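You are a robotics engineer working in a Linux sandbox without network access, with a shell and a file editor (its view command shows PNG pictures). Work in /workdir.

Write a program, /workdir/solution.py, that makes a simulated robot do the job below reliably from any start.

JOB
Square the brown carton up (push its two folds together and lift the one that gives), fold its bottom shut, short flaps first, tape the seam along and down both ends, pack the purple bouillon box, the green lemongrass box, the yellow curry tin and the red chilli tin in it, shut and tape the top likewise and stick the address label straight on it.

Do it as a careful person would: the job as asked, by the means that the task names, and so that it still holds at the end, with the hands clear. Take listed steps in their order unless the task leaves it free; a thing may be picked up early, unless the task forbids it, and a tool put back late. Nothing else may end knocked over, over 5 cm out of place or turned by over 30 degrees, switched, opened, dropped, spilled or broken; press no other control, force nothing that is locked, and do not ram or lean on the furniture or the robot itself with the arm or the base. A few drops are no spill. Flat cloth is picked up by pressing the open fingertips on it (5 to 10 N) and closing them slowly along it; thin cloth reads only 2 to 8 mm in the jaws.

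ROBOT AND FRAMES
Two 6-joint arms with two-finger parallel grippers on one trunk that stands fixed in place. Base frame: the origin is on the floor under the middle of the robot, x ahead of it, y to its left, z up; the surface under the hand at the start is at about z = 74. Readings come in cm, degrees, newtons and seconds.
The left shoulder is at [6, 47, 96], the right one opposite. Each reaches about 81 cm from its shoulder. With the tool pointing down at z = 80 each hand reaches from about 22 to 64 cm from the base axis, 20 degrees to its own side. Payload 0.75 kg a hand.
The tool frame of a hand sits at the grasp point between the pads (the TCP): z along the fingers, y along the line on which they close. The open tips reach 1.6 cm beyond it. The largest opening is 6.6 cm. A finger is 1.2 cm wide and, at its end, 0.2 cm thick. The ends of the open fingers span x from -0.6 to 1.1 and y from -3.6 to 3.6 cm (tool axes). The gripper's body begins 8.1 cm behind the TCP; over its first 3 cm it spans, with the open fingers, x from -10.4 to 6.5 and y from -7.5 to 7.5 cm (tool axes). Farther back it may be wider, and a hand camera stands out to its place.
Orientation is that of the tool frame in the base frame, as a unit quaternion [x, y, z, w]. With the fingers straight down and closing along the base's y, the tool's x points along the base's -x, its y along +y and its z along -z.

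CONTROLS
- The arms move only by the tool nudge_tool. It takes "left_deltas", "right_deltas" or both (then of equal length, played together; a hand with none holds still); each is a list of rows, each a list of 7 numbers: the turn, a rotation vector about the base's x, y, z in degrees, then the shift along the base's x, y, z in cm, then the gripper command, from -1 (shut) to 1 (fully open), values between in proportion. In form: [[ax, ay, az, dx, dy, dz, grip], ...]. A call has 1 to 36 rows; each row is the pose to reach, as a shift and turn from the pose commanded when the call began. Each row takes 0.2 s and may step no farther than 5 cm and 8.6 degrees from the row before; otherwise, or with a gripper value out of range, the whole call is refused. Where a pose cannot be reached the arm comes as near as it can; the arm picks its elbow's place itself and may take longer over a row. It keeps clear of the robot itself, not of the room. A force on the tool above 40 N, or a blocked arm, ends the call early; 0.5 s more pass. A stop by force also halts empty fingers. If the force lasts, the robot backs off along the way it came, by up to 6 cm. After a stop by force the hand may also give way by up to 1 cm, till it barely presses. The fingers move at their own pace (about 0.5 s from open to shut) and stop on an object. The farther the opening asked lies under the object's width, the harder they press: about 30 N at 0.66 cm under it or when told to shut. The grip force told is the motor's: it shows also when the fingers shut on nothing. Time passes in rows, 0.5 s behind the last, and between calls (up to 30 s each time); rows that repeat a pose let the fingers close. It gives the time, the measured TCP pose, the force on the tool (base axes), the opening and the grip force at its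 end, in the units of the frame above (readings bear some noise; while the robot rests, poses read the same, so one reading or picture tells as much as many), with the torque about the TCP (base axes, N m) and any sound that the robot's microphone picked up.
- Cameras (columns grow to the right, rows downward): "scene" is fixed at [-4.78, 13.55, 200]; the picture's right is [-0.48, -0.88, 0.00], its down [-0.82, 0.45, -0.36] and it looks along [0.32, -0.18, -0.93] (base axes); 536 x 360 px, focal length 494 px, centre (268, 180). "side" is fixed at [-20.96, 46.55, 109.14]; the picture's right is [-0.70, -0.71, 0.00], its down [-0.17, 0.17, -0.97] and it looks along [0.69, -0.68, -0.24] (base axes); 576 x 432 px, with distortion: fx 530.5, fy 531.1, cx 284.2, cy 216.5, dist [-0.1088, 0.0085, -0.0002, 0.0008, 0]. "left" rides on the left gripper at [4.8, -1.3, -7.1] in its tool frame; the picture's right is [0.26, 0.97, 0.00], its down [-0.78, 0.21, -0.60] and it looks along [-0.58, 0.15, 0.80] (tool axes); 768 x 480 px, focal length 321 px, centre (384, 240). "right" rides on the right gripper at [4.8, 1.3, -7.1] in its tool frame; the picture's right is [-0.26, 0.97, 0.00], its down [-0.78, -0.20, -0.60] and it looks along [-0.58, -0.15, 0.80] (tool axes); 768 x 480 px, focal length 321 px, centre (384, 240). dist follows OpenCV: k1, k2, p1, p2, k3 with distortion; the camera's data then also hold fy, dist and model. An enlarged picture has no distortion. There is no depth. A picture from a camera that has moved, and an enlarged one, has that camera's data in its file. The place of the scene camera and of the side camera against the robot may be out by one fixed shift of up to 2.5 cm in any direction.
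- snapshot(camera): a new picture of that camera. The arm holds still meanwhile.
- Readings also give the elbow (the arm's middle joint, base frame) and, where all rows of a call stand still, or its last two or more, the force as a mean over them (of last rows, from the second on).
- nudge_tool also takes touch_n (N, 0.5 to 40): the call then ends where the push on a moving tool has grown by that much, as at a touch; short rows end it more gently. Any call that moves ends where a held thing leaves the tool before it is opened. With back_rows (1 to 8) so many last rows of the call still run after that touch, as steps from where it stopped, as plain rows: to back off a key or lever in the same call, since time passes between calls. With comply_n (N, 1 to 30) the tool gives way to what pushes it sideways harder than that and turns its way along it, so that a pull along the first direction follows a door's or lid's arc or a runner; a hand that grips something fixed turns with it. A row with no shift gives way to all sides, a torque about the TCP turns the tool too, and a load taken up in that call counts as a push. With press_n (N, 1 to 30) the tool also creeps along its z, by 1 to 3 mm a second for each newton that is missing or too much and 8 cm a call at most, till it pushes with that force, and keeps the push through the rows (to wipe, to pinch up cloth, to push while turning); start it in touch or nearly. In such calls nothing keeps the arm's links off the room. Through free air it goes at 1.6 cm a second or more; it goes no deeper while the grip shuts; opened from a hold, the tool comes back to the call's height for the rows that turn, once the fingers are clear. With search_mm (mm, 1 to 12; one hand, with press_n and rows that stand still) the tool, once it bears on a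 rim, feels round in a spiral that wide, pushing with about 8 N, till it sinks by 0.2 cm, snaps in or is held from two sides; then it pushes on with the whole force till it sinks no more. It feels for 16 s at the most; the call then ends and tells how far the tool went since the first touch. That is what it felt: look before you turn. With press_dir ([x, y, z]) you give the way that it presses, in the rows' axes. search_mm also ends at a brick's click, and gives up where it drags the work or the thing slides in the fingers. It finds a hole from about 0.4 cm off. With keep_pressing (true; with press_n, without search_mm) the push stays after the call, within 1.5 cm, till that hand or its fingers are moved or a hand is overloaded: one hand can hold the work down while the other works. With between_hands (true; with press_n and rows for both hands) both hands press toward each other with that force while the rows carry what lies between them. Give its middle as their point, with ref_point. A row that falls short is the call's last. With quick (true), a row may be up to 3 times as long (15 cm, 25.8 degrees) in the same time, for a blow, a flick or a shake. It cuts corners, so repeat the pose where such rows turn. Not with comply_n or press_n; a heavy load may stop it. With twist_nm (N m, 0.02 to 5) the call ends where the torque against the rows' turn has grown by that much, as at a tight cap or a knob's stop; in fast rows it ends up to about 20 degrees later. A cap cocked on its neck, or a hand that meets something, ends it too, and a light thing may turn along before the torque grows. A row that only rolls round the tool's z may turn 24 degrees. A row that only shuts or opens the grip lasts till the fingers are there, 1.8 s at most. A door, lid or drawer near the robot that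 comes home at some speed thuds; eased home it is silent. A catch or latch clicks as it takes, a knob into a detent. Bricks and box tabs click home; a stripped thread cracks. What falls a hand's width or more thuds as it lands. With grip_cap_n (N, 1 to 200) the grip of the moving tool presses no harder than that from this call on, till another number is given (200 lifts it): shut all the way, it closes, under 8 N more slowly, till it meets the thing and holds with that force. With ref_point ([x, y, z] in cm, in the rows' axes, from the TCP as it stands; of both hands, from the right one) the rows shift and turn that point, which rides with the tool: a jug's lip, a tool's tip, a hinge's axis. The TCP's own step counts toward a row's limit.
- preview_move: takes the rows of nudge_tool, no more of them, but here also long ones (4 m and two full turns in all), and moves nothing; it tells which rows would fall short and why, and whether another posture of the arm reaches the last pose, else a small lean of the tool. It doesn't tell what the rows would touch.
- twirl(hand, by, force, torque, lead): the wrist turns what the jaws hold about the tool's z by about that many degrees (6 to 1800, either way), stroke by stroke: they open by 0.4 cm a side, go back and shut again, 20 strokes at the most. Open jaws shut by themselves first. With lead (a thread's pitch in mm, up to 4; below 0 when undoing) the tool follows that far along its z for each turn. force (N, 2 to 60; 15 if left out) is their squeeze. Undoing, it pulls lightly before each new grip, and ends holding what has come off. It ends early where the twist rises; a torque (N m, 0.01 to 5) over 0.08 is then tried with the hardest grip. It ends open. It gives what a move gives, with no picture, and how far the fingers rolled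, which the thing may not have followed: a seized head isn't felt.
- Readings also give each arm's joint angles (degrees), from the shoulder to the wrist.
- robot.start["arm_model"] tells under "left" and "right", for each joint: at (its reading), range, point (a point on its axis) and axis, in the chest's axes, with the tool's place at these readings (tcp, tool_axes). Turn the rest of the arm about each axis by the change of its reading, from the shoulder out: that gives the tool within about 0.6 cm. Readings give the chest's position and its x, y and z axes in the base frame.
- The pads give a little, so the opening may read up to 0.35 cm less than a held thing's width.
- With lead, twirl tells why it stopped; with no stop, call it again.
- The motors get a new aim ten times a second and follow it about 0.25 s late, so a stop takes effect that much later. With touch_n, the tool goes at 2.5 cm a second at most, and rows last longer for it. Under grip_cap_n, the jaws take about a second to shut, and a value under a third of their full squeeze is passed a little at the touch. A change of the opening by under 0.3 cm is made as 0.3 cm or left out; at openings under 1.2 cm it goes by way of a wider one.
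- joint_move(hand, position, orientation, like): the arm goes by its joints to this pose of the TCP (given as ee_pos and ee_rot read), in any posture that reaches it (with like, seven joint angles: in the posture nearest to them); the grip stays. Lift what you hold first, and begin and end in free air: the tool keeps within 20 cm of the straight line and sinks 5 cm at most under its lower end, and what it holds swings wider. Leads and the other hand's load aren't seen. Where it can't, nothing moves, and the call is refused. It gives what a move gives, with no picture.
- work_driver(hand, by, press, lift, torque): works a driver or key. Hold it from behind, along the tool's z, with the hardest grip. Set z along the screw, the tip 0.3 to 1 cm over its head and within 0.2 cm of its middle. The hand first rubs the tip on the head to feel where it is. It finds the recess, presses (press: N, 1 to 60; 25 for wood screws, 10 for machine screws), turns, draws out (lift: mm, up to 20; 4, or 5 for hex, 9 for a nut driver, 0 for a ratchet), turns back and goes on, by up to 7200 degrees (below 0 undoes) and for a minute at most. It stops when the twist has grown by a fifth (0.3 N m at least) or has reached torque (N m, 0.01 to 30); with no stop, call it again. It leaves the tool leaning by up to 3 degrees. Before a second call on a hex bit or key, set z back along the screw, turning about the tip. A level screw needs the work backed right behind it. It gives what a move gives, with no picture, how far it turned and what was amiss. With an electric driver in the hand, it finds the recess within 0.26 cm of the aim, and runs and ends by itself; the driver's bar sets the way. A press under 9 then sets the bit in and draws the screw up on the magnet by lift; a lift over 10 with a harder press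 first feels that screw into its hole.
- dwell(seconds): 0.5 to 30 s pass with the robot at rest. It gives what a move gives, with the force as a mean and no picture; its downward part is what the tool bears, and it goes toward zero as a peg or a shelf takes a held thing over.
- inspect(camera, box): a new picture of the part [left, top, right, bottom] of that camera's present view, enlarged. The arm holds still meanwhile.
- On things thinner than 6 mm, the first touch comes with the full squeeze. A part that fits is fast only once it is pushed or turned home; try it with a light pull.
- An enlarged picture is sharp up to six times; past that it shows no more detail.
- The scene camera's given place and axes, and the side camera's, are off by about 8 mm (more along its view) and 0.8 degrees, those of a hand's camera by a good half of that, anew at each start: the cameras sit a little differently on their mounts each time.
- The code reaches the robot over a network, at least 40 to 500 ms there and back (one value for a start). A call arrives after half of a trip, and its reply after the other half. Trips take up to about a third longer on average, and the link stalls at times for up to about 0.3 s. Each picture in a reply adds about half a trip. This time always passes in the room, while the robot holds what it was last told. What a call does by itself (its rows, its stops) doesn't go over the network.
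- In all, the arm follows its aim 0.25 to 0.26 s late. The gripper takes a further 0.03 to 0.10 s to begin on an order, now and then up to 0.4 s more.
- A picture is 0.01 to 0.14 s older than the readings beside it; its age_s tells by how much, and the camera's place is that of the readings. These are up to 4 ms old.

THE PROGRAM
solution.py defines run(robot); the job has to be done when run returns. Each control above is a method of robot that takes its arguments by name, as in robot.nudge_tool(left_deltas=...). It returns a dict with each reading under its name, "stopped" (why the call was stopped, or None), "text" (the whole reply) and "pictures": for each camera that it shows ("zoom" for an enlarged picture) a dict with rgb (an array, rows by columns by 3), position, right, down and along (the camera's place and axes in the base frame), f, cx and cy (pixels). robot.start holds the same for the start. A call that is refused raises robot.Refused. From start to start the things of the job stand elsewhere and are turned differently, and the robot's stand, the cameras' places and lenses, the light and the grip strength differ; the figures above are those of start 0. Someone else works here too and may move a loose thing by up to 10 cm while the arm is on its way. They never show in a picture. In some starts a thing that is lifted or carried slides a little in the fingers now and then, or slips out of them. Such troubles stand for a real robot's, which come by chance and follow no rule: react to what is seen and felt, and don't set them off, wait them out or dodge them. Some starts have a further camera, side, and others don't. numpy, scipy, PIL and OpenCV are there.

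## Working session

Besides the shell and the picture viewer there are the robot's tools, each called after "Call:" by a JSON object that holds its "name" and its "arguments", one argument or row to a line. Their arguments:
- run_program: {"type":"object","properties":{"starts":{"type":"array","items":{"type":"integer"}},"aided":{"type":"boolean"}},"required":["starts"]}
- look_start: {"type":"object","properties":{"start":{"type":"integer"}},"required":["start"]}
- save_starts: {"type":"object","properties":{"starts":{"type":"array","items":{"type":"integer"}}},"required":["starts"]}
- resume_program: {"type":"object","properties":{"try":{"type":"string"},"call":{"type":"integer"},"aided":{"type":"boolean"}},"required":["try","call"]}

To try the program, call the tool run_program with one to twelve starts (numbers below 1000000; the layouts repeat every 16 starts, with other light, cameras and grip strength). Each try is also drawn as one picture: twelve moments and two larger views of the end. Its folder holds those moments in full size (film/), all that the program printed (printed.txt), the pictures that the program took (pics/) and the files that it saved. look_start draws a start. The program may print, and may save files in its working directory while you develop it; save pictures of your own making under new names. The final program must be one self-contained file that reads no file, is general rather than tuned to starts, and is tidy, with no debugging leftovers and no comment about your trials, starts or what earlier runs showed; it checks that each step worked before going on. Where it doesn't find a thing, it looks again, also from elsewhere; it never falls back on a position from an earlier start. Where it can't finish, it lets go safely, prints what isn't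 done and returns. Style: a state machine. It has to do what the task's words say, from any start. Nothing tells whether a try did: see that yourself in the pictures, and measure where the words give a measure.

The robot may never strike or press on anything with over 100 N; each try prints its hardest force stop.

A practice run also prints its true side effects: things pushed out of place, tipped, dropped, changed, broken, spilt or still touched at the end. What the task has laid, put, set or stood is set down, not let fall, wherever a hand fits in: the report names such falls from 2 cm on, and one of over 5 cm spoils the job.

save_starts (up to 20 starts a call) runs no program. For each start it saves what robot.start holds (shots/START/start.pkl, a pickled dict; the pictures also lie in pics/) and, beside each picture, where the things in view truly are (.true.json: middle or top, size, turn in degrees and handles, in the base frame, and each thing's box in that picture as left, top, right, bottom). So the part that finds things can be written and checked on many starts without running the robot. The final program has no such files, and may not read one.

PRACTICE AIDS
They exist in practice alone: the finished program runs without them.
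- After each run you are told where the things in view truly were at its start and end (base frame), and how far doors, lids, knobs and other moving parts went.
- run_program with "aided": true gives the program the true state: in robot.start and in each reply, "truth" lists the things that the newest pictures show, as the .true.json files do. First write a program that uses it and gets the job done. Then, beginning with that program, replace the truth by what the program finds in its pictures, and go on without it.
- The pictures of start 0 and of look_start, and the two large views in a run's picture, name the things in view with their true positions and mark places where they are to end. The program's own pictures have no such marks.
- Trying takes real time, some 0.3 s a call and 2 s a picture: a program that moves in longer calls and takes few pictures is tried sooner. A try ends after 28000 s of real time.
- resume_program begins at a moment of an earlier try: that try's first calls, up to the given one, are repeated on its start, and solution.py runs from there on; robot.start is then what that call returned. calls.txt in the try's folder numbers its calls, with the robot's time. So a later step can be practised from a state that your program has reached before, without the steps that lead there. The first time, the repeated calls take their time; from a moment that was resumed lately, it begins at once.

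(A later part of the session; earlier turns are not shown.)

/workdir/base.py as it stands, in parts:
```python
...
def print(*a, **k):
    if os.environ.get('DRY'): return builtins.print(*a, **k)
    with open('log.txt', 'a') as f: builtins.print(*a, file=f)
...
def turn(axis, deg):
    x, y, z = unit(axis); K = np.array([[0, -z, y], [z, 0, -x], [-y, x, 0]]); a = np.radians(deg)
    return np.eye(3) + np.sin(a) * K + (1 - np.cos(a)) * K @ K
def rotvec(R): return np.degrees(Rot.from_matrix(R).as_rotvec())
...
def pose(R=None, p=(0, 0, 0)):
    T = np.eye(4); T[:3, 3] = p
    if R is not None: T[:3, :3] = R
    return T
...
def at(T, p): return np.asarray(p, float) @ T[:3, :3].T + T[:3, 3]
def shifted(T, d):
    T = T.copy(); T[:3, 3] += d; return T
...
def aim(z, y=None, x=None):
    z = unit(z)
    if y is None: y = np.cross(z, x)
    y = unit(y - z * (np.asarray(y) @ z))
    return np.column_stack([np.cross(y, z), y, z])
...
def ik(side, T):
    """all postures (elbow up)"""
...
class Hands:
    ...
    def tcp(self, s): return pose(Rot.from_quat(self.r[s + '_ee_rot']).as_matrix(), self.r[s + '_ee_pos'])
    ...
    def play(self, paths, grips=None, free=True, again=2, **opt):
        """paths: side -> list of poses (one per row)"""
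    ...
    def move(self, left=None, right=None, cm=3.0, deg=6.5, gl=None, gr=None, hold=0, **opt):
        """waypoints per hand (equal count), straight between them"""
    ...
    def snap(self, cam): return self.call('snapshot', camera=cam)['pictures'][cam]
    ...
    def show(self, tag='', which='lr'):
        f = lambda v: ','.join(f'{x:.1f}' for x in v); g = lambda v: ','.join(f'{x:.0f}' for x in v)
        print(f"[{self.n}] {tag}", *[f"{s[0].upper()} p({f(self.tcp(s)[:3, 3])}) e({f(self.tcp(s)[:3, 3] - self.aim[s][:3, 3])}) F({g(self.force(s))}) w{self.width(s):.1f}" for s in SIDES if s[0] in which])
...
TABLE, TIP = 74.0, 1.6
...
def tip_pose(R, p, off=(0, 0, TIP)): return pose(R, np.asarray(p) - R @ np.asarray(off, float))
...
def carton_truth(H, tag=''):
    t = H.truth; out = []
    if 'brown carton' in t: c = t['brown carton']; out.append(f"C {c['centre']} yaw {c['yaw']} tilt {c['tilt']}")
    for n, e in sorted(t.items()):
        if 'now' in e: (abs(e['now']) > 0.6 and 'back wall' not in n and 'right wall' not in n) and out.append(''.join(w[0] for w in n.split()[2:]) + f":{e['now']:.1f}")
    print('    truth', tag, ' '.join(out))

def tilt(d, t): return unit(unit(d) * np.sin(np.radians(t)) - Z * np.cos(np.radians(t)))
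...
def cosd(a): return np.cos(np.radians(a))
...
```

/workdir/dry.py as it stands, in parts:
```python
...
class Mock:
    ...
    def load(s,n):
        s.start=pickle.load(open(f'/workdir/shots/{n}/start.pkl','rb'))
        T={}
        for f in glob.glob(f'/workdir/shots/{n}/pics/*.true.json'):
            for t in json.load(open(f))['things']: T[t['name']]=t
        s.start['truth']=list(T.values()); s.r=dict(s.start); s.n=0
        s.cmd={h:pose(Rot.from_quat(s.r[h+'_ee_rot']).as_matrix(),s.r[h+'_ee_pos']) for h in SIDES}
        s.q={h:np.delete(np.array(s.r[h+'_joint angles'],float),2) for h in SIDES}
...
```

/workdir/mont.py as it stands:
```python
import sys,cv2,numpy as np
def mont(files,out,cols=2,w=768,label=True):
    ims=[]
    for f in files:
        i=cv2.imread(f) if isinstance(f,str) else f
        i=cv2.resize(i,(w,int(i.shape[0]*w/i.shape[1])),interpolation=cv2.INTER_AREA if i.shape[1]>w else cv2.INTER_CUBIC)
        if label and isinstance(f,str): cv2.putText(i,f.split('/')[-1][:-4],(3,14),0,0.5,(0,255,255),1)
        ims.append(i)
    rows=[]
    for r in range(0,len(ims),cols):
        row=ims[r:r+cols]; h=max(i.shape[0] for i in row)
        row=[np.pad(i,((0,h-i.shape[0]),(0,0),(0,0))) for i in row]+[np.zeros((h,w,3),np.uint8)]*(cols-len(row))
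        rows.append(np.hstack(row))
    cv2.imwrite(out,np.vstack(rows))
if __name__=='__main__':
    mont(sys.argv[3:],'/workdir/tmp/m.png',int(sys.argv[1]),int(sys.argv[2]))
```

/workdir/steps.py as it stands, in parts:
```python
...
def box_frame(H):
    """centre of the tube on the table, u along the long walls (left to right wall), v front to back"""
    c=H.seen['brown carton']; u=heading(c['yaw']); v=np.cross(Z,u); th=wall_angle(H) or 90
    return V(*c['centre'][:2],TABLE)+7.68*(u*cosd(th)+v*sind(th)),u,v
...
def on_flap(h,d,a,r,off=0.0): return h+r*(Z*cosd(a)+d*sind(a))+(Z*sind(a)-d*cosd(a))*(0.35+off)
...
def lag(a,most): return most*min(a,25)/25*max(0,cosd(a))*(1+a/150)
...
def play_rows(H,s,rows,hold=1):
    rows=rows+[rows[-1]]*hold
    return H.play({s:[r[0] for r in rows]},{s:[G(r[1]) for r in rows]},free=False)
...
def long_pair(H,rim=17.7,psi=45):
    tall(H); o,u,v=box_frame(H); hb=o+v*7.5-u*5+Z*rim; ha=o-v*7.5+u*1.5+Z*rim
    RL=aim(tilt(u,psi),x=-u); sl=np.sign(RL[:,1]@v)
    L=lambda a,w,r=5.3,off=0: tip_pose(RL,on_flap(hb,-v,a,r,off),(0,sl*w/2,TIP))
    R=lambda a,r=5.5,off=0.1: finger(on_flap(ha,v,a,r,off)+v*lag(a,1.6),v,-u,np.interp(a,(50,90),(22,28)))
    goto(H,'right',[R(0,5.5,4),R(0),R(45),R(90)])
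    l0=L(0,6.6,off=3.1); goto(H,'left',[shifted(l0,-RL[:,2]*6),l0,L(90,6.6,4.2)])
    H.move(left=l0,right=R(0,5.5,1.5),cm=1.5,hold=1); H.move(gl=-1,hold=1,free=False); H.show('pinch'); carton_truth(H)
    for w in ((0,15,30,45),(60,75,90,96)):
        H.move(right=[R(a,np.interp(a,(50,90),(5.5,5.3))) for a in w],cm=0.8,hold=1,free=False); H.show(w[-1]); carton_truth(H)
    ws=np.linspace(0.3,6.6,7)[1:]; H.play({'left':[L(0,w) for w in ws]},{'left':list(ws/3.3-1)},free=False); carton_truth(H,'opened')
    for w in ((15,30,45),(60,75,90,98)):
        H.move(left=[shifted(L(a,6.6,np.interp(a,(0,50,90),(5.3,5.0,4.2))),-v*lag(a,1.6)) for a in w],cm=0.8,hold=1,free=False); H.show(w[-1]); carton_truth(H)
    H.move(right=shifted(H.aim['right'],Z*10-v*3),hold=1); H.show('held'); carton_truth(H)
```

Call:
{"name": "run_program", "arguments": {
  "starts": [8,24],
  "aided": true
}}

```text
start 8: the program crashed; ended at 23 s after 12 calls; force stops 0; side effects: none; picture: runs/056_start8/film.png
truly, at the start (base frame, cm): brown carton middle [43.1, -2.4, 74.2], turned -76.0 degrees; purple bouillon box middle [36.5, 14.4, 75.6], turned 177.0 degrees; brown carton inside top [38.8, -3.4, 81.8], turned -76.0 degrees; green lemongrass box middle [39.8, 23.9, 75.7], turned 159.0 degrees; yellow curry tin middle [52.4, 16.5, 75.9], turned -108.0 degrees; red chilli tin middle [52.5, 27.1, 75.8], turned 156.0 degrees; address label middle [62.8, 21.5, 81.5], turned -105.0 degrees; brown carton left bottom flap middle [34.1, -1.0, 74.8], turned to 0.0 degrees (shut 90.0, open 0.0); brown carton front bottom flap middle [34.5, -4.5, 74.2], turned to 0.0 degrees (shut 90.0, open 0.0); brown carton left wall middle [42.3, 1.0, 74.8], turned to 2.0 degrees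 (shut 90.0, open 0.0); brown carton back bottom flap middle [38.0, -19.0, 75.1], turned to 0.0 degrees (shut 90.0, open 0.0); brown carton back wall middle [46.6, -17.0, 75.1], turned to 178.0 degrees (shut 90.0, open 0.0); brown carton right bottom flap middle [39.2, -22.4, 74.4], turned to -0.0 degrees (shut 90.0, open 0.0); brown carton left top flap middle [50.6, 3.0, 74.8], turned to 0.0 degrees (shut 90.0, open 0.0); brown carton front top flap middle [51.8, -0.3, 74.2], turned to 0.0 degrees (shut 90.0, open 0.0); brown carton right wall middle [47.5, -20.4, 74.4], turned to 2.0 degrees (shut 90.0, open 0.0)
truly, at the end (base frame, cm): brown carton middle [48.1, 0.2, 74.2], turned -67.0 degrees; purple bouillon box middle [36.5, 14.4, 75.6], turned 177.0 degrees; brown carton inside top [44.0, -1.6, 81.8], turned -67.0 degrees; green lemongrass box middle [39.8, 23.9, 75.7], turned 159.0 degrees; yellow curry tin middle [52.4, 16.5, 75.9], turned -108.0 degrees; red chilli tin middle [52.5, 27.1, 75.8], turned 156.0 degrees; address label middle [62.8, 21.5, 81.5], turned -105.0 degrees; brown carton back bottom flap middle [45.9, -17.1, 75.2], turned to -1.2 degrees (shut 90.0, open 0.0); brown carton right bottom flap middle [47.7, -20.2, 74.5], turned to 0.8 degrees (shut 90.0, open 0.0); brown carton back wall middle [54.1, -13.6, 75.1], turned to 178.0 degrees (shut 90.0, open 0.0); brown carton right wall middle [55.5, -16.8, 74.4], turned to 2.0 degrees (shut 90.0, open 0.0); brown carton front bottom flap middle [40.0, -3.4, 74.2], turned to 0.7 degrees (shut 90.0, open 0.0); brown carton left bottom flap middle [38.9, 0.0, 74.9], turned to -0.8 degrees (shut 90.0, open 0.0); red tape gun middle [49.3, -33.9, 76.9], turned 7.0 degrees; brown carton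 back top flap middle [62.2, -10.0, 75.1], turned to -0.3 degrees (shut 90.0, open 0.0); brown carton left wall middle [46.7, 3.4, 74.8], turned to 2.0 degrees (shut 90.0, open 0.0)
truly, parts that move: brown carton left bottom flap turns from 90 (shut) to 0 (open) degrees: 0 at the start, -0.8 to 0 on the way, -0.8 at the end; brown carton front bottom flap turns from 90 (shut) to 0 (open) degrees: 0 at the start, 0 to 0.7 on the way, 0.7 at the end; brown carton left wall turns from 90 (shut) to 0 (open) degrees: 2 at the start, 2 to 2 on the way, 2 at the end; brown carton back bottom flap turns from 90 (shut) to 0 (open) degrees: 0 at the start, -1.2 to 0 on the way, -1.2 at the end; brown carton back wall turns from 90 (shut) to 0 (open) degrees: 178 at the start, 178 to 178 on the way, 178 at the end; brown carton right bottom flap turns from 90 (shut) to 0 (open) degrees: -0 at the start, -0.1 to 0.8 on the way, 0.8 at the end; brown carton left top flap turns from 90 (shut) to 0 (open) degrees: 0 at the start, 0 to 0 on the way, 0 at the end; brown carton front top flap turns from 90 (shut) to 0 (open) degrees: 0 at the start, 0 to 0.1 on the way, 0.1 at the end
Traceback (most recent call last):
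  File "solution.py", line 5, in run
    pinch_up(H); regrip(H); open_up(H)
    ~~~~~~~~^^^
  File "/workdir/steps.py", line 32, in pinch_up
    assert H.width('right')>0.05
           ^^^^^^^^^^^^^^^^^^^^^
AssertionError

start 24: the program ran to its end; ended at 142 s after 65 calls; force stops 0; side effects: kit carton back is still touched; kit carton back bottom is still touched; kit carton front bottom is still touched; picture: runs/056_start24/film.png
truly, at the start (base frame, cm): brown carton middle [43.1, -2.4, 74.2], turned -76.0 degrees; purple bouillon box middle [36.5, 14.4, 75.6], turned 177.0 degrees; brown carton inside top [38.8, -3.4, 81.8], turned -76.0 degrees; green lemongrass box middle [39.8, 23.9, 75.7], turned 159.0 degrees; yellow curry tin middle [52.4, 16.5, 75.9], turned -108.0 degrees; red chilli tin middle [52.5, 27.1, 75.8], turned 156.0 degrees; address label middle [62.8, 21.5, 81.5], turned -105.0 degrees; brown carton left bottom flap middle [34.1, -1.0, 74.8], turned to 0.0 degrees (shut 90.0, open 0.0); brown carton front bottom flap middle [34.5, -4.5, 74.2], turned to 0.0 degrees (shut 90.0, open 0.0); brown carton back bottom flap middle [38.0, -19.0, 75.1], turned to 0.0 degrees (shut 90.0, open 0.0); brown carton left wall middle [42.3, 1.0, 74.8], turned to 2.0 degrees (shut 90.0, open 0.0); brown carton back wall middle [46.6, -17.0, 75.1], turned to 178.0 degrees (shut 90.0, open 0.0); brown carton right bottom flap middle [39.2, -22.4, 74.4], turned to -0.0 degrees (shut 90.0, open 0.0); brown carton right wall middle [47.5, -20.4, 74.4], turned to 2.0 degrees (shut 90.0, open 0.0); brown carton left top flap middle [50.6, 3.0, 74.8], turned to 0.0 degrees (shut 90.0, open 0.0); brown carton front top flap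 middle [51.8, -0.3, 74.2], turned to 0.0 degrees (shut 90.0, open 0.0)
truly, at the end (base frame, cm): brown carton middle [32.0, -22.9, 86.8], turned -40.0 degrees; purple bouillon box middle [36.5, 14.4, 75.6], turned 177.0 degrees; brown carton inside top [36.7, -16.9, 91.4], turned -40.0 degrees; green lemongrass box middle [39.8, 23.9, 75.7], turned 159.0 degrees; yellow curry tin middle [52.4, 16.5, 75.9], turned -108.0 degrees; red chilli tin middle [52.5, 27.1, 75.8], turned 156.0 degrees; address label middle [62.8, 21.5, 81.5], turned -105.0 degrees; brown carton left bottom flap middle [31.1, -12.5, 91.3], turned to 89.3 degrees (shut 90.0, open 0.0); brown carton back bottom flap middle [41.8, -11.3, 96.0], turned to -0.2 degrees (shut 90.0, open 0.0); brown carton front bottom flap middle [34.0, -19.9, 92.9], turned to 75.0 degrees (shut 90.0, open 0.0); brown carton back wall middle [42.3, -11.5, 87.1], turned to 92.6 degrees (shut 90.0, open 0.0); brown carton left wall middle [28.5, -10.0, 86.4], turned to 87.4 degrees (shut 90.0, open 0.0); brown carton right bottom flap middle [42.7, -21.7, 91.9], turned to 90.9 degrees (shut 90.0, open 0.0); brown carton left top flap middle [28.9, -10.2, 78.0], turned to -0.1 degrees (shut 90.0, open 0.0); brown carton back top flap middle [42.9, -11.4, 78.3], turned to -4.8 degrees (shut 90.0, open 0.0); brown carton right wall middle [45.7, -24.3, 87.5], turned to 87.4 degrees (shut 90.0, open 0.0)
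truly, parts that move: brown carton left bottom flap turns from 90 (shut) to 0 (open) degrees: 0 at the start, 0 to 150.5 on the way, 89.3 at the end; brown carton front bottom flap turns from 90 (shut) to 0 (open) degrees: 0 at the start, -1.5 to 88 on the way, 75 at the end; brown carton back bottom flap turns from 90 (shut) to 0 (open) degrees: 0 at the start, -3.3 to 14.8 on the way, -0.2 at the end; brown carton left wall turns from 90 (shut) to 0 (open) degrees: 2 at the start, 2 to 135 on the way, 87.4 at the end; brown carton back wall turns from 90 (shut) to 0 (open) degrees: 178 at the start, 45 to 178 on the way, 92.6 at the end; brown carton right bottom flap turns from 90 (shut) to 0 (open) degrees: -0 at the start, -2 to 151.5 on the way, 90.9 at the end; brown carton right wall turns from 90 (shut) to 0 (open) degrees: 2 at the start, 2 to 91.4 on the way, 87.4 at the end; brown carton left top flap turns from 90 (shut) to 0 (open) degrees: 0 at the start, -0.1 to 0 on the way, -0.1 at the end
```

```bash
cd /workdir; cat runs/056_start8/log.txt | cut -c1-150; echo; tail -n +18 runs/056_start24/log.txt | cut -c1-170
```

```text
[5] touch R p(33.3,-18.2,78.0) e(-0.1,0.0,0.0) F(-7,-7,14) w6.5
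    truth in C [43.3, -2.2, 74.4] yaw -76.0 tilt 1 lw:2.0
    truth 20 C [44.7, -1.6, 78.3] yaw -75.0 tilt 19 lw:2.0
    truth 50 C [49.1, -0.3, 83.6] yaw -73.0 tilt 49 lw:2.0
[12] pinch R p(45.2,-15.5,94.2) e(-0.1,-0.3,-0.5) F(6,7,-1) w0.0
    truth  C [48.1, 0.2, 74.2] yaw -67.0 tilt 0 bbf:-1.2 fbf:0.7 lbf:-0.8 lw:2.0 rbf:0.8

    truth rest C [34.2, -22.6, 91.4] yaw -44.0 tilt 87 bbf:-1.7 lw:87.4 rbf:-1.4
    truth down C [32.7, -20.0, 86.7] yaw -44.0 tilt 90 bbf:1.1 lw:87.3 rbf:-1.4
    truth free C [32.8, -20.0, 86.6] yaw -44.0 tilt 90 bbf:1.1 lw:87.3 rbf:-1.4
[33] pinch R p(46.2,-22.6,98.0) e(-0.2,-0.1,-0.2) F(-5,-3,0) w0.2
    truth  C [32.7, -20.0, 86.6] yaw -43.0 tilt 90 bbf:1.1 lw:87.2 rbf:0.7
    truth 50 C [32.4, -19.6, 86.7] yaw -41.0 tilt 90 bbf:-1.1 lw:85.5 rbf:46.6
    truth let go C [32.8, -20.3, 86.6] yaw -41.0 tilt 90 bbf:-1.1 lw:85.4 rbf:18.9
[42] stop L p(26.0,-5.7,89.4) e(0.0,0.1,-0.1) F(-3,8,1) w6.6 R p(50.2,-24.3,97.7) e(0.0,0.0,0.4) F(5,2,1) w6.6
    truth  C [32.8, -20.3, 86.6] yaw -41.0 tilt 90 bbf:-1.1 lw:85.4 rbf:18.9
[43] 50 L p(25.9,-5.7,89.4) e(-0.1,0.1,-0.1) F(-3,9,2) w6.6 R p(47.7,-21.4,95.9) e(0.7,-1.0,0.3) F(8,-0,-0) w6.5
    truth  C [32.7, -20.3, 86.7] yaw -41.0 tilt 90 bbf:-1.1 lw:85.7 rbf:44.0
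[44] 100 L p(26.0,-5.7,89.4) e(-0.0,0.1,-0.1) F(-3,8,-0) w6.6 R p(46.4,-20.2,91.8) e(0.2,-0.2,0.6) F(7,2,2) w6.6
    truth  C [33.1, -20.3, 86.6] yaw -41.0 tilt 90 bbf:-1.5 btf:1.5 lw:87.4 rbf:93.7
[45] 170 L p(25.9,-5.7,89.4) e(-0.1,0.1,-0.1) F(-2,5,0) w6.6 R p(47.2,-20.9,88.7) e(0.0,0.2,0.6) F(-5,-2,4) w2.7
    truth  C [33.1, -20.3, 86.7] yaw -40.0 tilt 90 bbf:-1.5 btf:1.5 lw:87.3 rbf:150.8
[47] 50 L p(28.4,-9.8,95.8) e(-1.1,-0.6,0.4) F(-8,13,1) w6.6 R p(47.6,-21.5,88.7) e(0.5,-0.5,0.5) F(-1,-3,5) w2.7
    truth  C [33.4, -21.5, 86.8] yaw -37.0 tilt 90 bbf:-1.5 btf:0.7 lbf:38.7 lw:85.8 rbf:150.6
[48] 100 L p(30.2,-10.0,92.0) e(-0.1,-0.3,0.8) F(6,-15,4) w6.6 R p(47.5,-21.3,88.6) e(0.4,-0.3,0.4) F(-3,-1,4) w2.7
    truth  C [33.5, -21.1, 86.6] yaw -39.0 tilt 90 bbf:-1.5 btf:2.0 fbf:-1.5 lbf:89.2 lw:87.5 rbf:150.9
[49] 170 L p(29.6,-8.9,88.6) e(0.3,-0.2,0.5) F(6,-14,1) w2.7 R p(47.4,-21.1,88.6) e(0.2,-0.0,0.4) F(-2,-1,2) w2.7
    truth  C [33.1, -20.6, 86.6] yaw -40.0 tilt 90 bbf:-1.5 btf:1.6 fbf:-1.5 lbf:150.5 lw:86.0 rbf:151.5
    truth rest C [33.1, -20.4, 86.6] yaw -41.0 tilt 90 bbf:-1.4 fbf:-1.5 lbf:80.1 lw:87.4 rbf:91.2
[58] pinch L p(38.8,-5.0,98.0) e(0.0,0.1,-0.1) F(-4,6,0) w0.2 R p(30.8,-25.7,97.6) e(-0.1,0.0,0.2) F(-3,-3,-0) w6.6
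    truth  C [33.3, -20.3, 86.6] yaw -40.0 tilt 90 bbf:-1.2 btf:1.3 fbf:-1.4 lbf:80.0 lw:87.4 rbf:91.2
[59] 45 L p(40.7,-3.7,98.0) e(2.0,1.3,-0.1) F(-0,7,2) w0.3 R p(36.4,-21.3,96.5) e(0.9,-0.8,0.4) F(-4,-9,6) w6.6
    truth  C [36.2, -19.4, 86.6] yaw -41.0 tilt 90 bbf:2.5 btf:1.9 fbf:30.3 lbf:82.0 lw:91.4 rbf:91.1
[60] 96 L p(39.6,-4.5,98.1) e(0.8,0.5,-0.1) F(-0,3,0) w0.2 R p(36.4,-20.2,92.2) e(0.8,0.1,0.8) F(2,0,9) w6.6
    truth  C [35.0, -20.3, 86.6] yaw -39.0 tilt 90 fbf:80.3 ftf:9.6 lbf:89.0 lw:90.1 rbf:91.1
    truth opened C [34.7, -20.1, 86.6] yaw -39.0 tilt 90 bbf:1.5 fbf:81.7 ftf:8.7 lbf:89.3 lw:89.2 rbf:91.1
[62] 45 L p(36.9,-9.4,97.5) e(3.5,1.8,0.9) F(-2,17,4) w6.6 R p(36.1,-20.3,91.8) e(0.4,-0.0,0.3) F(-2,-3,7) w6.6
    truth  C [34.4, -21.2, 86.6] yaw -38.0 tilt 90 bbf:14.8 fbf:86.4 ftf:9.3 lbf:89.6 lw:87.4 rbf:91.1
[63] 98 L p(37.4,-8.8,93.5) e(3.7,2.1,1.0) F(5,3,12) w6.6 R p(35.9,-20.3,91.6) e(0.3,-0.0,0.2) F(-2,-2,6) w6.6
    truth  C [34.3, -21.3, 86.5] yaw -38.0 tilt 90 bbf:1.7 fbf:88.0 ftf:10.1 lbf:89.7 lw:87.4 rbf:91.1
[64] held L p(35.2,-10.1,93.6) e(1.4,0.7,1.0) F(1,2,11) w6.6 R p(33.8,-22.3,101.7) e(0.1,0.2,0.3) F(0,-0,-5) w6.6
    truth  C [32.0, -22.9, 86.8] yaw -40.0 tilt 89 btf:-4.8 fbf:75.0 lbf:89.3 lw:87.4 rbf:90.9
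```

```bash
cd /workdir
python3 - <<'E'
s=open('steps.py').read()
a=s.index("    for w in ((15,30,45),(60,75,90,98)):")
s=s[:a]+'''    back_flap(H)
def shove(H,s,d,want,last=96,lead=2.0):
    """push a flap round with a soft arm: find how far the hand stays behind, and lead by that"""
    for a0,a1 in ((0,22),(22,34)):
        H.move(**{s:[shifted(want(a),d*lead*min(1,a/18)) for a in np.linspace(a0,a1,4)[1:]]},cm=1.3,hold=1,free=False)
        lead=float(np.clip((H.aim[s][:3,3]-H.tcp(s)[:3,3])@d+0.3,0,4.6)); H.show(f'{a1} lead {lead:.1f}'); carton_truth(H)
    H.move(**{s:[shifted(want(a),d*lead*max(0,cosd(a))/cosd(34)) for a in np.linspace(34,last,8)]},cm=1.2,hold=1,free=False); H.show(last); carton_truth(H)
def back_flap(H,rim=17.7,psi=45):
    o,u,v=box_frame(H); hb=o+v*7.2-u*5+Z*rim
    RL=aim(tilt(u,psi),x=-u); sl=np.sign(RL[:,1]@v)
    shove(H,'left',-v,lambda a: tip_pose(RL,on_flap(hb,-v,a,np.interp(a,(0,50,90),(5.8,5.5,4.0))),(0,sl*3.3,TIP)),last=98)
    H.move(right=shifted(H.aim['right'],Z*10-v*3),hold=1); H.show('held'); carton_truth(H)
'''
open('steps.py','w').write(s)
E
cat > solution.py <<'E'
import sys; sys.path.insert(0,'/workdir')
from steps import *
def run(robot):
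    H=Hands(robot)
    back_flap(H); H.snap('right'); H.snap('left')
E
sed -n 59,62p runs/056_start24/calls.txt; cat runs/030_start8/solution.py | head -50
```

```text
59 130.0 s nudge_tool
60 132.5 s nudge_tool
61 134.4 s nudge_tool
62 137.0 s nudge_toolcat: runs/030_start8/solution.py: No such file or directory
```

Call:
{"name": "resume_program", "arguments": {
  "try": "056_start24",
  "call": 61,
  "aided": true
}}

```text
start 24: the program ran to its end; ended at 144 s after 6 calls; force stops 0; side effects: kit carton back bottom is still touched; kit carton front bottom is still touched; picture: runs/057_start24/film.png
truly, at the start (base frame, cm): brown carton middle [43.1, -2.4, 74.2], turned -76.0 degrees; purple bouillon box middle [36.5, 14.4, 75.6], turned 177.0 degrees; brown carton inside top [38.8, -3.4, 81.8], turned -76.0 degrees; green lemongrass box middle [39.8, 23.9, 75.7], turned 159.0 degrees; yellow curry tin middle [52.4, 16.5, 75.9], turned -108.0 degrees; red chilli tin middle [52.5, 27.1, 75.8], turned 156.0 degrees; address label middle [62.8, 21.5, 81.5], turned -105.0 degrees; brown carton left bottom flap middle [34.1, -1.0, 74.8], turned to 0.0 degrees (shut 90.0, open 0.0); brown carton front bottom flap middle [34.5, -4.5, 74.2], turned to 0.0 degrees (shut 90.0, open 0.0); brown carton back bottom flap middle [38.0, -19.0, 75.1], turned to 0.0 degrees (shut 90.0, open 0.0); brown carton left wall middle [42.3, 1.0, 74.8], turned to 2.0 degrees (shut 90.0, open 0.0); brown carton back wall middle [46.6, -17.0, 75.1], turned to 178.0 degrees (shut 90.0, open 0.0); brown carton right bottom flap middle [39.2, -22.4, 74.4], turned to -0.0 degrees (shut 90.0, open 0.0); brown carton right wall middle [47.5, -20.4, 74.4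], turned to 2.0 degrees (shut 90.0, open 0.0); brown carton left top flap middle [50.6, 3.0, 74.8], turned to 0.0 degrees (shut 90.0, open 0.0); brown carton front top flap middle [51.8, -0.3, 74.2], turned to 0.0 degrees (shut 90.0, open 0.0)
truly, at the end (base frame, cm): brown carton middle [34.4, -21.5, 86.6], turned -39.0 degrees; purple bouillon box middle [36.5, 14.4, 75.6], turned 177.0 degrees; brown carton inside top [39.2, -15.5, 91.1], turned -39.0 degrees; green lemongrass box middle [39.8, 23.9, 75.7], turned 159.0 degrees; yellow curry tin middle [52.4, 16.5, 75.9], turned -108.0 degrees; red chilli tin middle [52.5, 27.1, 75.8], turned 156.0 degrees; address label middle [62.8, 21.5, 81.5], turned -105.0 degrees; brown carton left bottom flap middle [33.6, -11.2, 91.3], turned to 89.5 degrees (shut 90.0, open 0.0); brown carton back bottom flap middle [42.6, -12.3, 94.1], turned to 51.8 degrees (shut 90.0, open 0.0); brown carton front bottom flap middle [36.8, -18.6, 92.1], turned to 82.5 degrees (shut 90.0, open 0.0); brown carton left wall middle [30.8, -8.7, 86.6], turned to 87.5 degrees (shut 90.0, open 0.0); brown carton back wall middle [44.6, -9.9, 86.6], turned to 92.5 degrees (shut 90.0, open 0.0); brown carton right bottom flap middle [45.3, -20.2, 91.2], turned to 91.1 degrees (shut 90.0, open 0.0); brown carton left top flap middle [30.8, -8.6, 78.1], turned to -0.1 degrees (shut 90.0, open 0.0); brown carton back top flap middle [44.6, -9.8, 77.8], turned to -1.4 degrees (shut 90.0, open 0.0); brown carton right wall middle [48.2, -22.7, 86.6], turned to 87.5 degrees (shut 90.0, open 0.0)
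truly, parts that move: brown carton left bottom flap turns from 90 (shut) to 0 (open) degrees: 0 at the start, 0 to 150.5 on the way, 89.5 at the end; brown carton front bottom flap turns from 90 (shut) to 0 (open) degrees: 0 at the start, -1.5 to 87.5 on the way, 82.5 at the end; brown carton back bottom flap turns from 90 (shut) to 0 (open) degrees: 0 at the start, -3.3 to 53 on the way, 51.8 at the end; brown carton left wall turns from 90 (shut) to 0 (open) degrees: 2 at the start, 2 to 135 on the way, 87.5 at the end; brown carton back wall turns from 90 (shut) to 0 (open) degrees: 178 at the start, 45 to 178 on the way, 92.5 at the end; brown carton right bottom flap turns from 90 (shut) to 0 (open) degrees: -0 at the start, -2 to 151.5 on the way, 91.1 at the end; brown carton right wall turns from 90 (shut) to 0 (open) degrees: 2 at the start, 2 to 91.4 on the way, 87.5 at the end; brown carton left top flap turns from 90 (shut) to 0 (open) degrees: 0 at the start, -0.1 to 0 on the way, -0.1 at the end
```

```bash
cd /workdir; cat runs/057_start24/log.txt | cut -c1-170; ls -d runs/02[7-9]* runs/03[01]*; cat runs/030_*/solution.py | head -50; python3 mont.py 2 640 runs/057_start24/pics/*.png
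```

```text
[62] 22 lead 3.2 L p(37.4,-8.5,98.4) e(2.5,1.8,0.2) F(-2,16,-0) w6.6 R p(36.1,-20.2,91.9) e(0.5,0.1,0.4) F(-1,-3,6) w6.6
    truth  C [34.6, -20.3, 86.6] yaw -39.0 tilt 89 bbf:10.0 fbf:86.1 ftf:7.8 lbf:89.6 lw:87.4 rbf:91.1
[63] 34 lead 4.2 L p(37.0,-9.9,98.1) e(3.6,2.1,0.4) F(-3,20,2) w6.6 R p(36.2,-20.5,91.7) e(0.6,-0.2,0.3) F(-1,-6,8) w6.6
    truth  C [34.5, -21.4, 86.6] yaw -39.0 tilt 89 bbf:16.0 fbf:87.5 ftf:7.7 lbf:89.6 lw:87.4 rbf:91.1
[64] 98 L p(36.7,-9.7,94.7) e(1.9,0.7,2.0) F(2,-1,16) w6.6 R p(36.2,-20.4,91.7) e(0.5,-0.1,0.3) F(0,-3,5) w6.6
    truth  C [34.5, -21.4, 86.6] yaw -39.0 tilt 90 bbf:53.0 fbf:87.4 ftf:8.5 lbf:89.6 lw:87.5 rbf:91.1
[65] held L p(36.6,-9.8,94.7) e(1.8,0.6,2.1) F(2,1,16) w6.6 R p(33.8,-22.4,101.5) e(0.1,0.2,0.1) F(0,0,-4) w6.6
    truth  C [34.4, -21.5, 86.6] yaw -39.0 tilt 90 bbf:51.8 btf:-1.4 fbf:82.6 lbf:89.5 lw:87.5 rbf:91.1
runs/027_start2
runs/028_start2
runs/029_start2
runs/030_start2
runs/031_start2
import sys; sys.path.insert(0,'/workdir')
from base import *
def gun(H,tag=''):
    g=H.truth.get('red tape gun'); print('   gun',tag,g and {k:v for k,v in g.items() if k in('centre','handles')}, 'expected',at(H.tcp('right')@inv(K),V(0,0,0)),'M',H.r['right_moment'])
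def run(robot):
    global K
    H=Hands(robot)
    K=np.array([[0.75,-0.04,0.66,-13.75],[-0.07,0.99,0.13,-1.97],[-0.66,-0.14,0.74,-1.11],[0,0,0,1]]); K[:3,:3]=Rot.from_matrix(K[:3,:3]).as_matrix()
    u=heading(-96); v=np.cross(Z,u); o=V(41.9,-12.8,74)
    N=lambda s,z,lean=0: gun_pose(o+u*s+Z*(z+1.2+1.2),u,lean)@K
    H.move(right=N(6,2),free=False,cm=2,deg=4)
    for z in (-0.5,-1.3,-2,-2.7):
        H.move(right=N(6,z),free=False,hold=1,cm=0.5); H.show(z,'r')
    H.snap('left'); gun(H)
    for s in (8,12):
        H.move(right=N(s,-2.7),free=False,hold=1,cm=0.5); H.show(s,'r'); gun(H)
    H.move(right=N(14,3),free=False,hold=1,cm=0.5); H.show('up','r'); H.snap('left'); gun(H)
```

View /workdir/tmp/m.png

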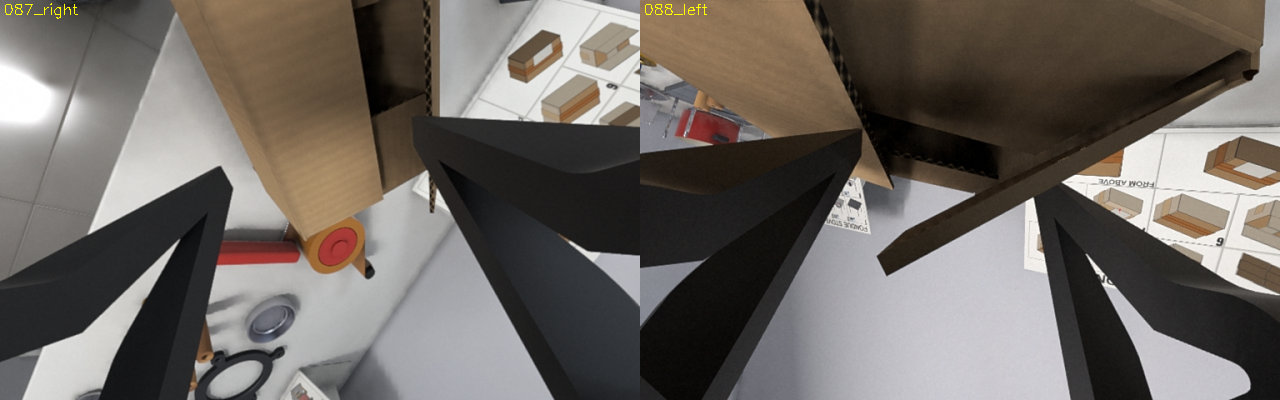

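```bash
cd /workdir
python3 - <<'E'
s=open('steps.py').read()
a=s.index("    ws=np.linspace(0.3,6.6,7)[1:]; H.play({'left':[L(0,w)")
s=s[:a]+'''    back_flap(H)
def back_flap(H,rim=17.7,psi=45,top=55):
    o,u,v=box_frame(H); hb=o+v*7.5-u*5+Z*rim
    RL=aim(tilt(u,psi),x=-u); sl=np.sign(RL[:,1]@v); r0=at(H.tcp('left'),(0,0,TIP))[2]-hb[2]
    def L(a,t,w,r=r0,lead=0): return tip_pose(turn(u,t)@RL,on_flap(hb,-v,a,r)-v*lead,(0,sl*w/2,TIP)),w
    H.move(left=[L(a,a,0.35)[0] for a in np.linspace(0,top+4,5)[1:]],deg=6,hold=1,free=False); H.show(top); carton_truth(H)
    play_rows(H,'left',[L(top+4+k*2,(top+4)*(1-k/10),min(6.6,0.3+0.8*k),r0,min(k,4)*0.4) for k in range(1,11)]); H.show('upright'); carton_truth(H)
    play_rows(H,'left',[L(a,0,6.6,r,d) for a,r,d in ((85,r0-0.3,1),(92,4.6,0.3),(98,4.2,0),(102,4.2,0))]); H.show('down'); carton_truth(H)
    H.move(right=shifted(H.aim['right'],Z*10-v*3),hold=1); H.show('held'); carton_truth(H)
'''
s=s.replace("lag(a,1.6),v,-u","lag(a,2.2),v,-u")
open('steps.py','w').write(s)
E
cat runs/027_start2/solution.py | head -40; cat runs/028_start2/solution.py | head -40; cut -c1-200 runs/028_start2/printed.txt | head -20
```

```text
import sys; sys.path.insert(0,'/workdir')
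from base import *
def gun(H,tag=''):
    g=H.truth.get('red tape gun'); print('   gun',tag,g and {k:v for k,v in g.items() if k not in('name','box','size')})
def run(robot):
    H=Hands(robot)
    T=look_pose('right',V(44,-48,108),V(48,-48,74),up=-X)
    H.swing('right',T); H.snap('right')
    g=H.truth['red tape gun']; gx=heading(g['yaw']); gy=np.cross(Z,gx); h=V(*g['handles'][0])
    P=h-gx*2.6; P[2]=77.3
    R=aim(-Z,x=-gx)
    H.swing('right',pose(R,P+Z*12)); H.move(right=pose(R,P+Z*6))
    H.move(right=pose(R,P),cm=1.5,hold=1)
    H.move(gr=-1,hold=3); H.show('shut','r')
    for a in (20,40,60,75):
        H.move(right=pose(R,P+Z*25*np.sin(np.radians(a))+gx*12*(1-np.cos(np.radians(a)))),cm=1.5,hold=1,free=False); H.snap('right'); gun(H,a)
    H.move(right=pose(R,P+Z*33+gx*8),cm=1.5,hold=1,free=False); H.show('lift','r'); H.snap('right'); gun(H); print(H.r['right_moment'])
    H.snap('scene')
import sys; sys.path.insert(0,'/workdir')
from base import *
def gun(H,tag=''):
    g=H.truth.get('red tape gun'); print('   gun',tag,g and {k:v for k,v in g.items() if k in('centre','handles')}, 'expected',at(H.tcp('right')@inv(K),V(0,0,0)),'M',H.r['right_moment'])
def run(robot):
    global K
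    H=Hands(robot); H.snap('right')
    K=inv(gun_true(H))@H.tcp('right'); print(K)
    u=heading(-96); v=np.cross(Z,u); o=V(41.9,-12.8,74)
    N=lambda s,z,lean=0: gun_pose(o+u*s+Z*(z+1.2+1.2),u,lean)@K
    RL=aim(tilt(u,35),x=-u); Lp=o-7*u
    check('right',[H.tcp('right'),N(6,8),N(6,0),N(18,0),N(20,5,-40)])
    H.move(left=[tip_pose(RL,Lp+Z*12),tip_pose(RL,Lp+Z*2)],right=[N(6,8),N(6,3)],free=False,cm=2,deg=4)
    TL=feel(H,'left',-Z,3); H.move(left=shifted(TL,-Z*1.0),free=False); H.show('L'); H.snap('left'); gun(H)
    for z in (1.5,0.8,0.3,-0.2,-0.7,-1.2):
        H.move(right=N(6,z),free=False,hold=1,cm=0.5); H.show(z,'r')
    H.snap('left'); gun(H)
    for s in (7,9,12,15):
        H.move(right=N(s,-1.2),free=False,hold=1,cm=0.5); H.show(s); gun(H)
    H.snap('left')
    H.move(right=N(15,3),free=False,hold=1,cm=0.5); H.show('up'); H.snap('left'); gun(H)
    H.move(right=N(19,3),free=False,hold=1,cm=0.5); H.show('pull'); H.snap('left'); gun(H)
[[ -0.27   0.01   0.96 -13.38]
 [  0.04   1.    -0.    -1.73]
 [ -0.96   0.03  -0.27  -0.11]
 [  0.     0.     0.     1.  ]]
  check right  []
  ! 2 None ['right hand out of reach, approached as far as the arm can: row 23 (row 23: joint 5 at its end (1 is at the shoulder); short by 0.8 cm and 1.0 degrees)']
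Traceback (most recent call last):
  File "solution.py", line 14, in run
    TL=feel(H,'left',-Z,3); H.move(left=shifted(TL,-Z*1.0),free=False); H.show('L'); H.snap('left'); gun(H)
                                        ~~~~~~~^^^^^^^^^^^
  File "/workdir/base.py", line 19, in shifted
    T = T.copy(); T[:3, 3] += d; return T
        ^^^^^^
AttributeError: 'NoneType' object has no attribute 'copy'
```

Call:
{"name": "resume_program", "arguments": {
  "try": "056_start24",
  "call": 60,
  "aided": true
}}

```text
start 24: the program ran to its end; ended at 143 s after 6 calls; force stops 0; side effects: kit carton back bottom is still touched; kit carton front bottom is still touched; picture: runs/058_start24/film.png
truly, at the start (base frame, cm): brown carton middle [43.1, -2.4, 74.2], turned -76.0 degrees; purple bouillon box middle [36.5, 14.4, 75.6], turned 177.0 degrees; brown carton inside top [38.8, -3.4, 81.8], turned -76.0 degrees; green lemongrass box middle [39.8, 23.9, 75.7], turned 159.0 degrees; yellow curry tin middle [52.4, 16.5, 75.9], turned -108.0 degrees; red chilli tin middle [52.5, 27.1, 75.8], turned 156.0 degrees; address label middle [62.8, 21.5, 81.5], turned -105.0 degrees; brown carton left bottom flap middle [34.1, -1.0, 74.8], turned to 0.0 degrees (shut 90.0, open 0.0); brown carton front bottom flap middle [34.5, -4.5, 74.2], turned to 0.0 degrees (shut 90.0, open 0.0); brown carton back bottom flap middle [38.0, -19.0, 75.1], turned to 0.0 degrees (shut 90.0, open 0.0); brown carton left wall middle [42.3, 1.0, 74.8], turned to 2.0 degrees (shut 90.0, open 0.0); brown carton back wall middle [46.6, -17.0, 75.1], turned to 178.0 degrees (shut 90.0, open 0.0); brown carton right bottom flap middle [39.2, -22.4, 74.4], turned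 to -0.0 degrees (shut 90.0, open 0.0); brown carton right wall middle [47.5, -20.4, 74.4], turned to 2.0 degrees (shut 90.0, open 0.0); brown carton left top flap middle [50.6, 3.0, 74.8], turned to 0.0 degrees (shut 90.0, open 0.0); brown carton front top flap middle [51.8, -0.3, 74.2], turned to 0.0 degrees (shut 90.0, open 0.0)
truly, at the end (base frame, cm): brown carton middle [34.6, -21.5, 86.6], turned -36.0 degrees; purple bouillon box middle [36.5, 14.4, 75.6], turned 177.0 degrees; brown carton inside top [39.1, -15.2, 91.1], turned -36.0 degrees; green lemongrass box middle [39.8, 23.9, 75.7], turned 159.0 degrees; yellow curry tin middle [52.4, 16.5, 75.9], turned -108.0 degrees; red chilli tin middle [52.5, 27.1, 75.8], turned 156.0 degrees; address label middle [62.8, 21.5, 81.5], turned -105.0 degrees; brown carton left bottom flap middle [33.3, -11.2, 91.3], turned to 89.4 degrees (shut 90.0, open 0.0); brown carton back bottom flap middle [42.2, -12.0, 93.7], turned to 57.8 degrees (shut 90.0, open 0.0); brown carton front bottom flap middle [36.8, -18.4, 92.4], turned to 79.4 degrees (shut 90.0, open 0.0); brown carton left wall middle [30.3, -8.8, 86.6], turned to 87.5 degrees (shut 90.0, open 0.0); brown carton back wall middle [44.1, -9.4, 86.6], turned to 92.5 degrees (shut 90.0, open 0.0); brown carton right bottom flap middle [45.4, -19.6, 91.2], turned to 91.1 degrees (shut 90.0, open 0.0); brown carton left top flap middle [30.3, -8.8, 78.1], turned to -0.1 degrees (shut 90.0, open 0.0); brown carton right wall middle [48.4, -22.0, 86.6], turned to 87.5 degrees (shut 90.0, open 0.0); brown carton back top flap middle [44.2, -9.3, 77.8], turned to -0.9 degrees (shut 90.0, open 0.0)
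truly, parts that move: brown carton left bottom flap turns from 90 (shut) to 0 (open) degrees: 0 at the start, 0 to 150.5 on the way, 89.4 at the end; brown carton front bottom flap turns from 90 (shut) to 0 (open) degrees: 0 at the start, -1.5 to 89.4 on the way, 79.4 at the end; brown carton back bottom flap turns from 90 (shut) to 0 (open) degrees: 0 at the start, -3.3 to 57.8 on the way, 57.8 at the end; brown carton left wall turns from 90 (shut) to 0 (open) degrees: 2 at the start, 2 to 135 on the way, 87.5 at the end; brown carton back wall turns from 90 (shut) to 0 (open) degrees: 178 at the start, 45 to 178 on the way, 92.5 at the end; brown carton right bottom flap turns from 90 (shut) to 0 (open) degrees: -0 at the start, -2 to 151.5 on the way, 91.1 at the end; brown carton right wall turns from 90 (shut) to 0 (open) degrees: 2 at the start, 2 to 91.4 on the way, 87.5 at the end; brown carton left top flap turns from 90 (shut) to 0 (open) degrees: 0 at the start, -0.1 to 0 on the way, -0.1 at the end
```

```bash
cd /workdir; cat runs/058_start24/log.txt | cut -c1-170; python3 - <<'E'
import pickle,sys
sys.path.insert(0,'.')
from base import *
f=open('runs/058_start24/states.pkl','rb'); S={}
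try:
    while True: st=pickle.load(f); S[st['n']]=st
except EOFError: pass
for n,st in S.items():
    r=st['last']; T=pose(Rot.from_quat(r['left_ee_rot']).as_matrix(),r['left_ee_pos']); A=st['aim']['left']
    builtins.print(n,'rot err',rotvec(T[:3,:3]@A[:3,:3].T),'q',np.delete(r['left_joint angles'],2),'want',min(ik('left',A),key=lambda q:np.abs(q-np.delete(r['left_joint angles'],2)).sum()).round(1),r['left_moment'])
E
python3 mont.py 2 640 runs/058_start24/pics/*.png
```

```text
[61] 55 L p(36.4,-8.8,95.4) e(-0.0,-0.1,0.3) F(-2,13,2) w0.2 R p(36.3,-20.2,92.1) e(0.7,0.1,0.7) F(3,-0,7) w6.6
    truth  C [34.9, -20.3, 86.6] yaw -39.0 tilt 90 bbf:55.3 fbf:81.8 ftf:9.1 lbf:89.4 lw:88.6 rbf:91.1
[62] upright L p(36.4,-10.7,95.4) e(2.9,1.7,1.2) F(4,-2,6) w6.6 R p(36.0,-20.4,91.5) e(0.3,-0.1,0.1) F(-3,-3,6) w6.6
    truth  C [34.6, -21.5, 86.6] yaw -36.0 tilt 90 bbf:49.3 fbf:89.3 ftf:6.7 lbf:89.7 lw:87.4 rbf:91.1
[63] down L p(36.1,-10.4,95.0) e(1.0,-0.0,2.7) F(-0,2,17) w6.6 R p(36.0,-20.4,91.5) e(0.3,-0.1,0.1) F(-0,-2,5) w6.6
    truth  C [34.6, -21.5, 86.6] yaw -36.0 tilt 90 bbf:55.5 fbf:89.4 ftf:6.5 lbf:89.7 lw:87.5 rbf:91.1
[64] held L p(36.1,-10.4,95.0) e(1.0,0.0,2.6) F(-1,2,17) w6.6 R p(33.7,-22.4,101.3) e(-0.0,0.2,-0.1) F(2,1,-3) w6.6
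    truth  C [34.6, -21.5, 86.6] yaw -36.0 tilt 90 bbf:57.6 btf:-0.9 fbf:79.4 lbf:89.4 lw:87.5 rbf:91.1
61 rot err [-1.04 -0.07  0.1 ] q [ 78.1  55.   45.8 -70.4  76.3  30.5] want [ 78.2  55.3  45.6 -70.4  76.6  29.8] [-0.21, 0.32, -0.13]
62 rot err [ 0.61 -1.38  2.33] q [ 69.3  39.   63.  -35.5  43.4  50.7] want [ 71.9  40.   63.1 -34.7  42.4  51.7] [0.49, -0.26, 0.24]
63 rot err [-1.1  -2.87 -1.18] q [ 68.8  36.6  69.1 -37.8  36.7  51.4] want [ 69.6  38.3  69.9 -36.8  36.9  53.5] [0.47, -0.29, 0.14]
64 rot err [-0.94 -2.77 -1.12] q [ 68.8  36.7  69.  -37.9  36.7  51.5] want [ 69.6  38.3  69.9 -36.8  36.9  53.5] [0.34, -0.24, 0.07]
65 rot err [-0.94 -2.77 -1.12] q [ 68.8  36.7  69.  -37.9  36.7  51.5] want [ 69.6  38.3  69.9 -36.8  36.9  53.5] [0.34, -0.24, 0.07]
66 rot err [-0.94 -2.77 -1.12] q [ 68.8  36.7  69.  -37.9  36.7  51.5] want [ 69.6  38.3  69.9 -36.8  36.9  53.5] [0.34, -0.24, 0.07]
```

View /workdir/tmp/m.png

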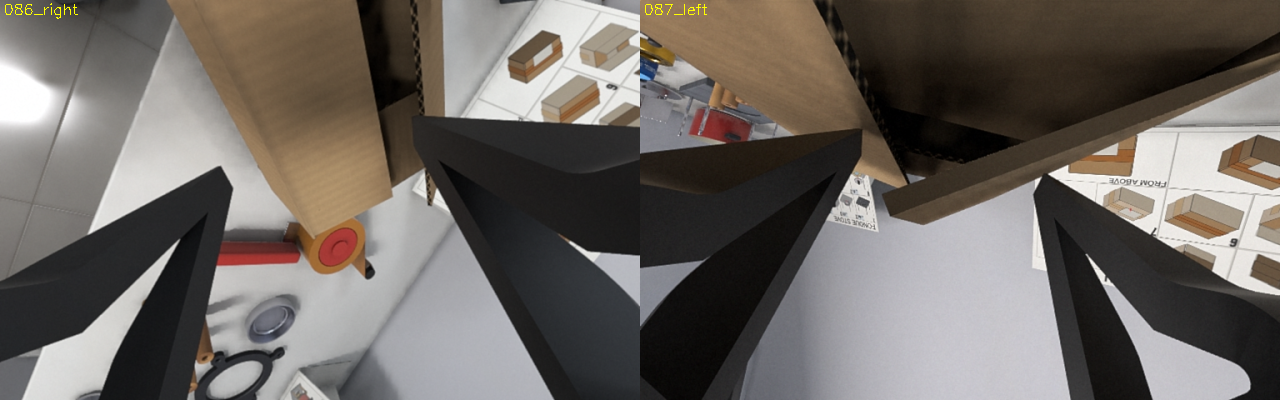

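```bash
cd /workdir; cat runs/029_start2/solution.py | head -40; cut -c1-220 runs/029_start2/printed.txt | head -12; grep -h "gun" shots/8/pics/*scene*.true.json | head -3; python3 - <<'E'
import json,glob
for n in range(16):
    for f in glob.glob(f'/workdir/shots/{n}/pics/*.true.json'):
        g=[t for t in json.load(open(f))['things'] if 'gun' in t['name']]
        if g: print(n,{k:v for k,v in g[0].items() if k not in('box','name','size')}); break
E
```

```text
import sys; sys.path.insert(0,'/workdir')
from base import *
def gun(H,tag=''):
    g=H.truth.get('red tape gun'); print('   gun',tag,g and {k:v for k,v in g.items() if k in('centre','handles')}, 'expected',at(H.tcp('right')@inv(K),V(0,0,0)),'M',H.r['right_moment'])
def run(robot):
    global K
    H=Hands(robot); T=H.tcp('right'); H.move(right=about(T[:3,3],T[:3,1],-65*np.sign(T[1,1]))@T,free=False,deg=3,hold=3); H.snap('right')
    K=inv(gun_true(H))@H.tcp('right'); print(K)
    u=heading(-96); v=np.cross(Z,u); o=V(41.9,-12.8,74)
    N=lambda s,z,lean=0: gun_pose(o+u*s+Z*(z+1.2+1.2),u,lean)@K
    RL=aim(tilt(u,35),x=-u); Lp=o-7*u
    check('right',[H.tcp('right'),N(6,8),N(6,0),N(18,0),N(20,5,-40)])
    H.move(left=[tip_pose(RL,Lp+Z*12),tip_pose(RL,Lp+Z*2)],right=[N(6,8),N(6,3)],free=False,cm=2,deg=4)
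    TL=feel(H,'left',-Z,3); H.move(left=shifted(TL,-Z*1.0),free=False); H.show('L'); H.snap('left'); gun(H)
    for z in (1.5,0.8,0.3,-0.2,-0.7,-1.2):
        H.move(right=N(6,z),free=False,hold=1,cm=0.5); H.show(z,'r')
    H.snap('left'); gun(H)
    for s in (7,9,12,15):
        H.move(right=N(s,-1.2),free=False,hold=1,cm=0.5); H.show(s); gun(H)
    H.snap('left')
    H.move(right=N(15,3),free=False,hold=1,cm=0.5); H.show('up'); H.snap('left'); gun(H)
    H.move(right=N(19,3),free=False,hold=1,cm=0.5); H.show('pull'); H.snap('left'); gun(H)
[[  0.75  -0.04   0.66 -13.75]
 [ -0.07   0.99   0.13  -1.97]
 [ -0.66  -0.14   0.74  -1.11]
 [  0.     0.     0.     1.  ]]
  check right  [(42, [-4.0, -34.0, 134.0, -6.0, 14.0, 7.0], [64.0, 26.0, 79.0, -54.0, 84.0, 55.0])]
[7] L L p(42.9,-4.8,76.8) e(0.1,-0.1,1.0) F(-9,9,9) w6.6 R p(40.2,-15.7,107.6) e(-0.3,-0.1,0.3) F(0,-1,-1) w2.2
   gun  {'centre': [42.0, -14.4, 94.0], 'handles': [[41.8, -15.8, 103.4]]} expected [ 41.75 -14.12  93.81] M [-0.14, 0.13, -0.09]
[9] 1.5 R p(40.2,-15.6,106.2) e(-0.3,0.0,0.4) F(-0,0,-0) w2.2
[10] 0.8 R p(40.2,-15.7,105.5) e(-0.3,-0.1,0.4) F(-0,0,-2) w2.2
[11] 0.3 R p(40.2,-15.7,105.0) e(-0.3,-0.1,0.4) F(1,1,-1) w2.2
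[12] -0.2 R p(40.2,-15.6,104.5) e(-0.3,-0.1,0.4) F(0,0,-0) w2.2
[13] -0.7 R p(40.2,-15.6,104.0) e(-0.3,-0.1,0.5) F(-1,1,0) w2.2
```

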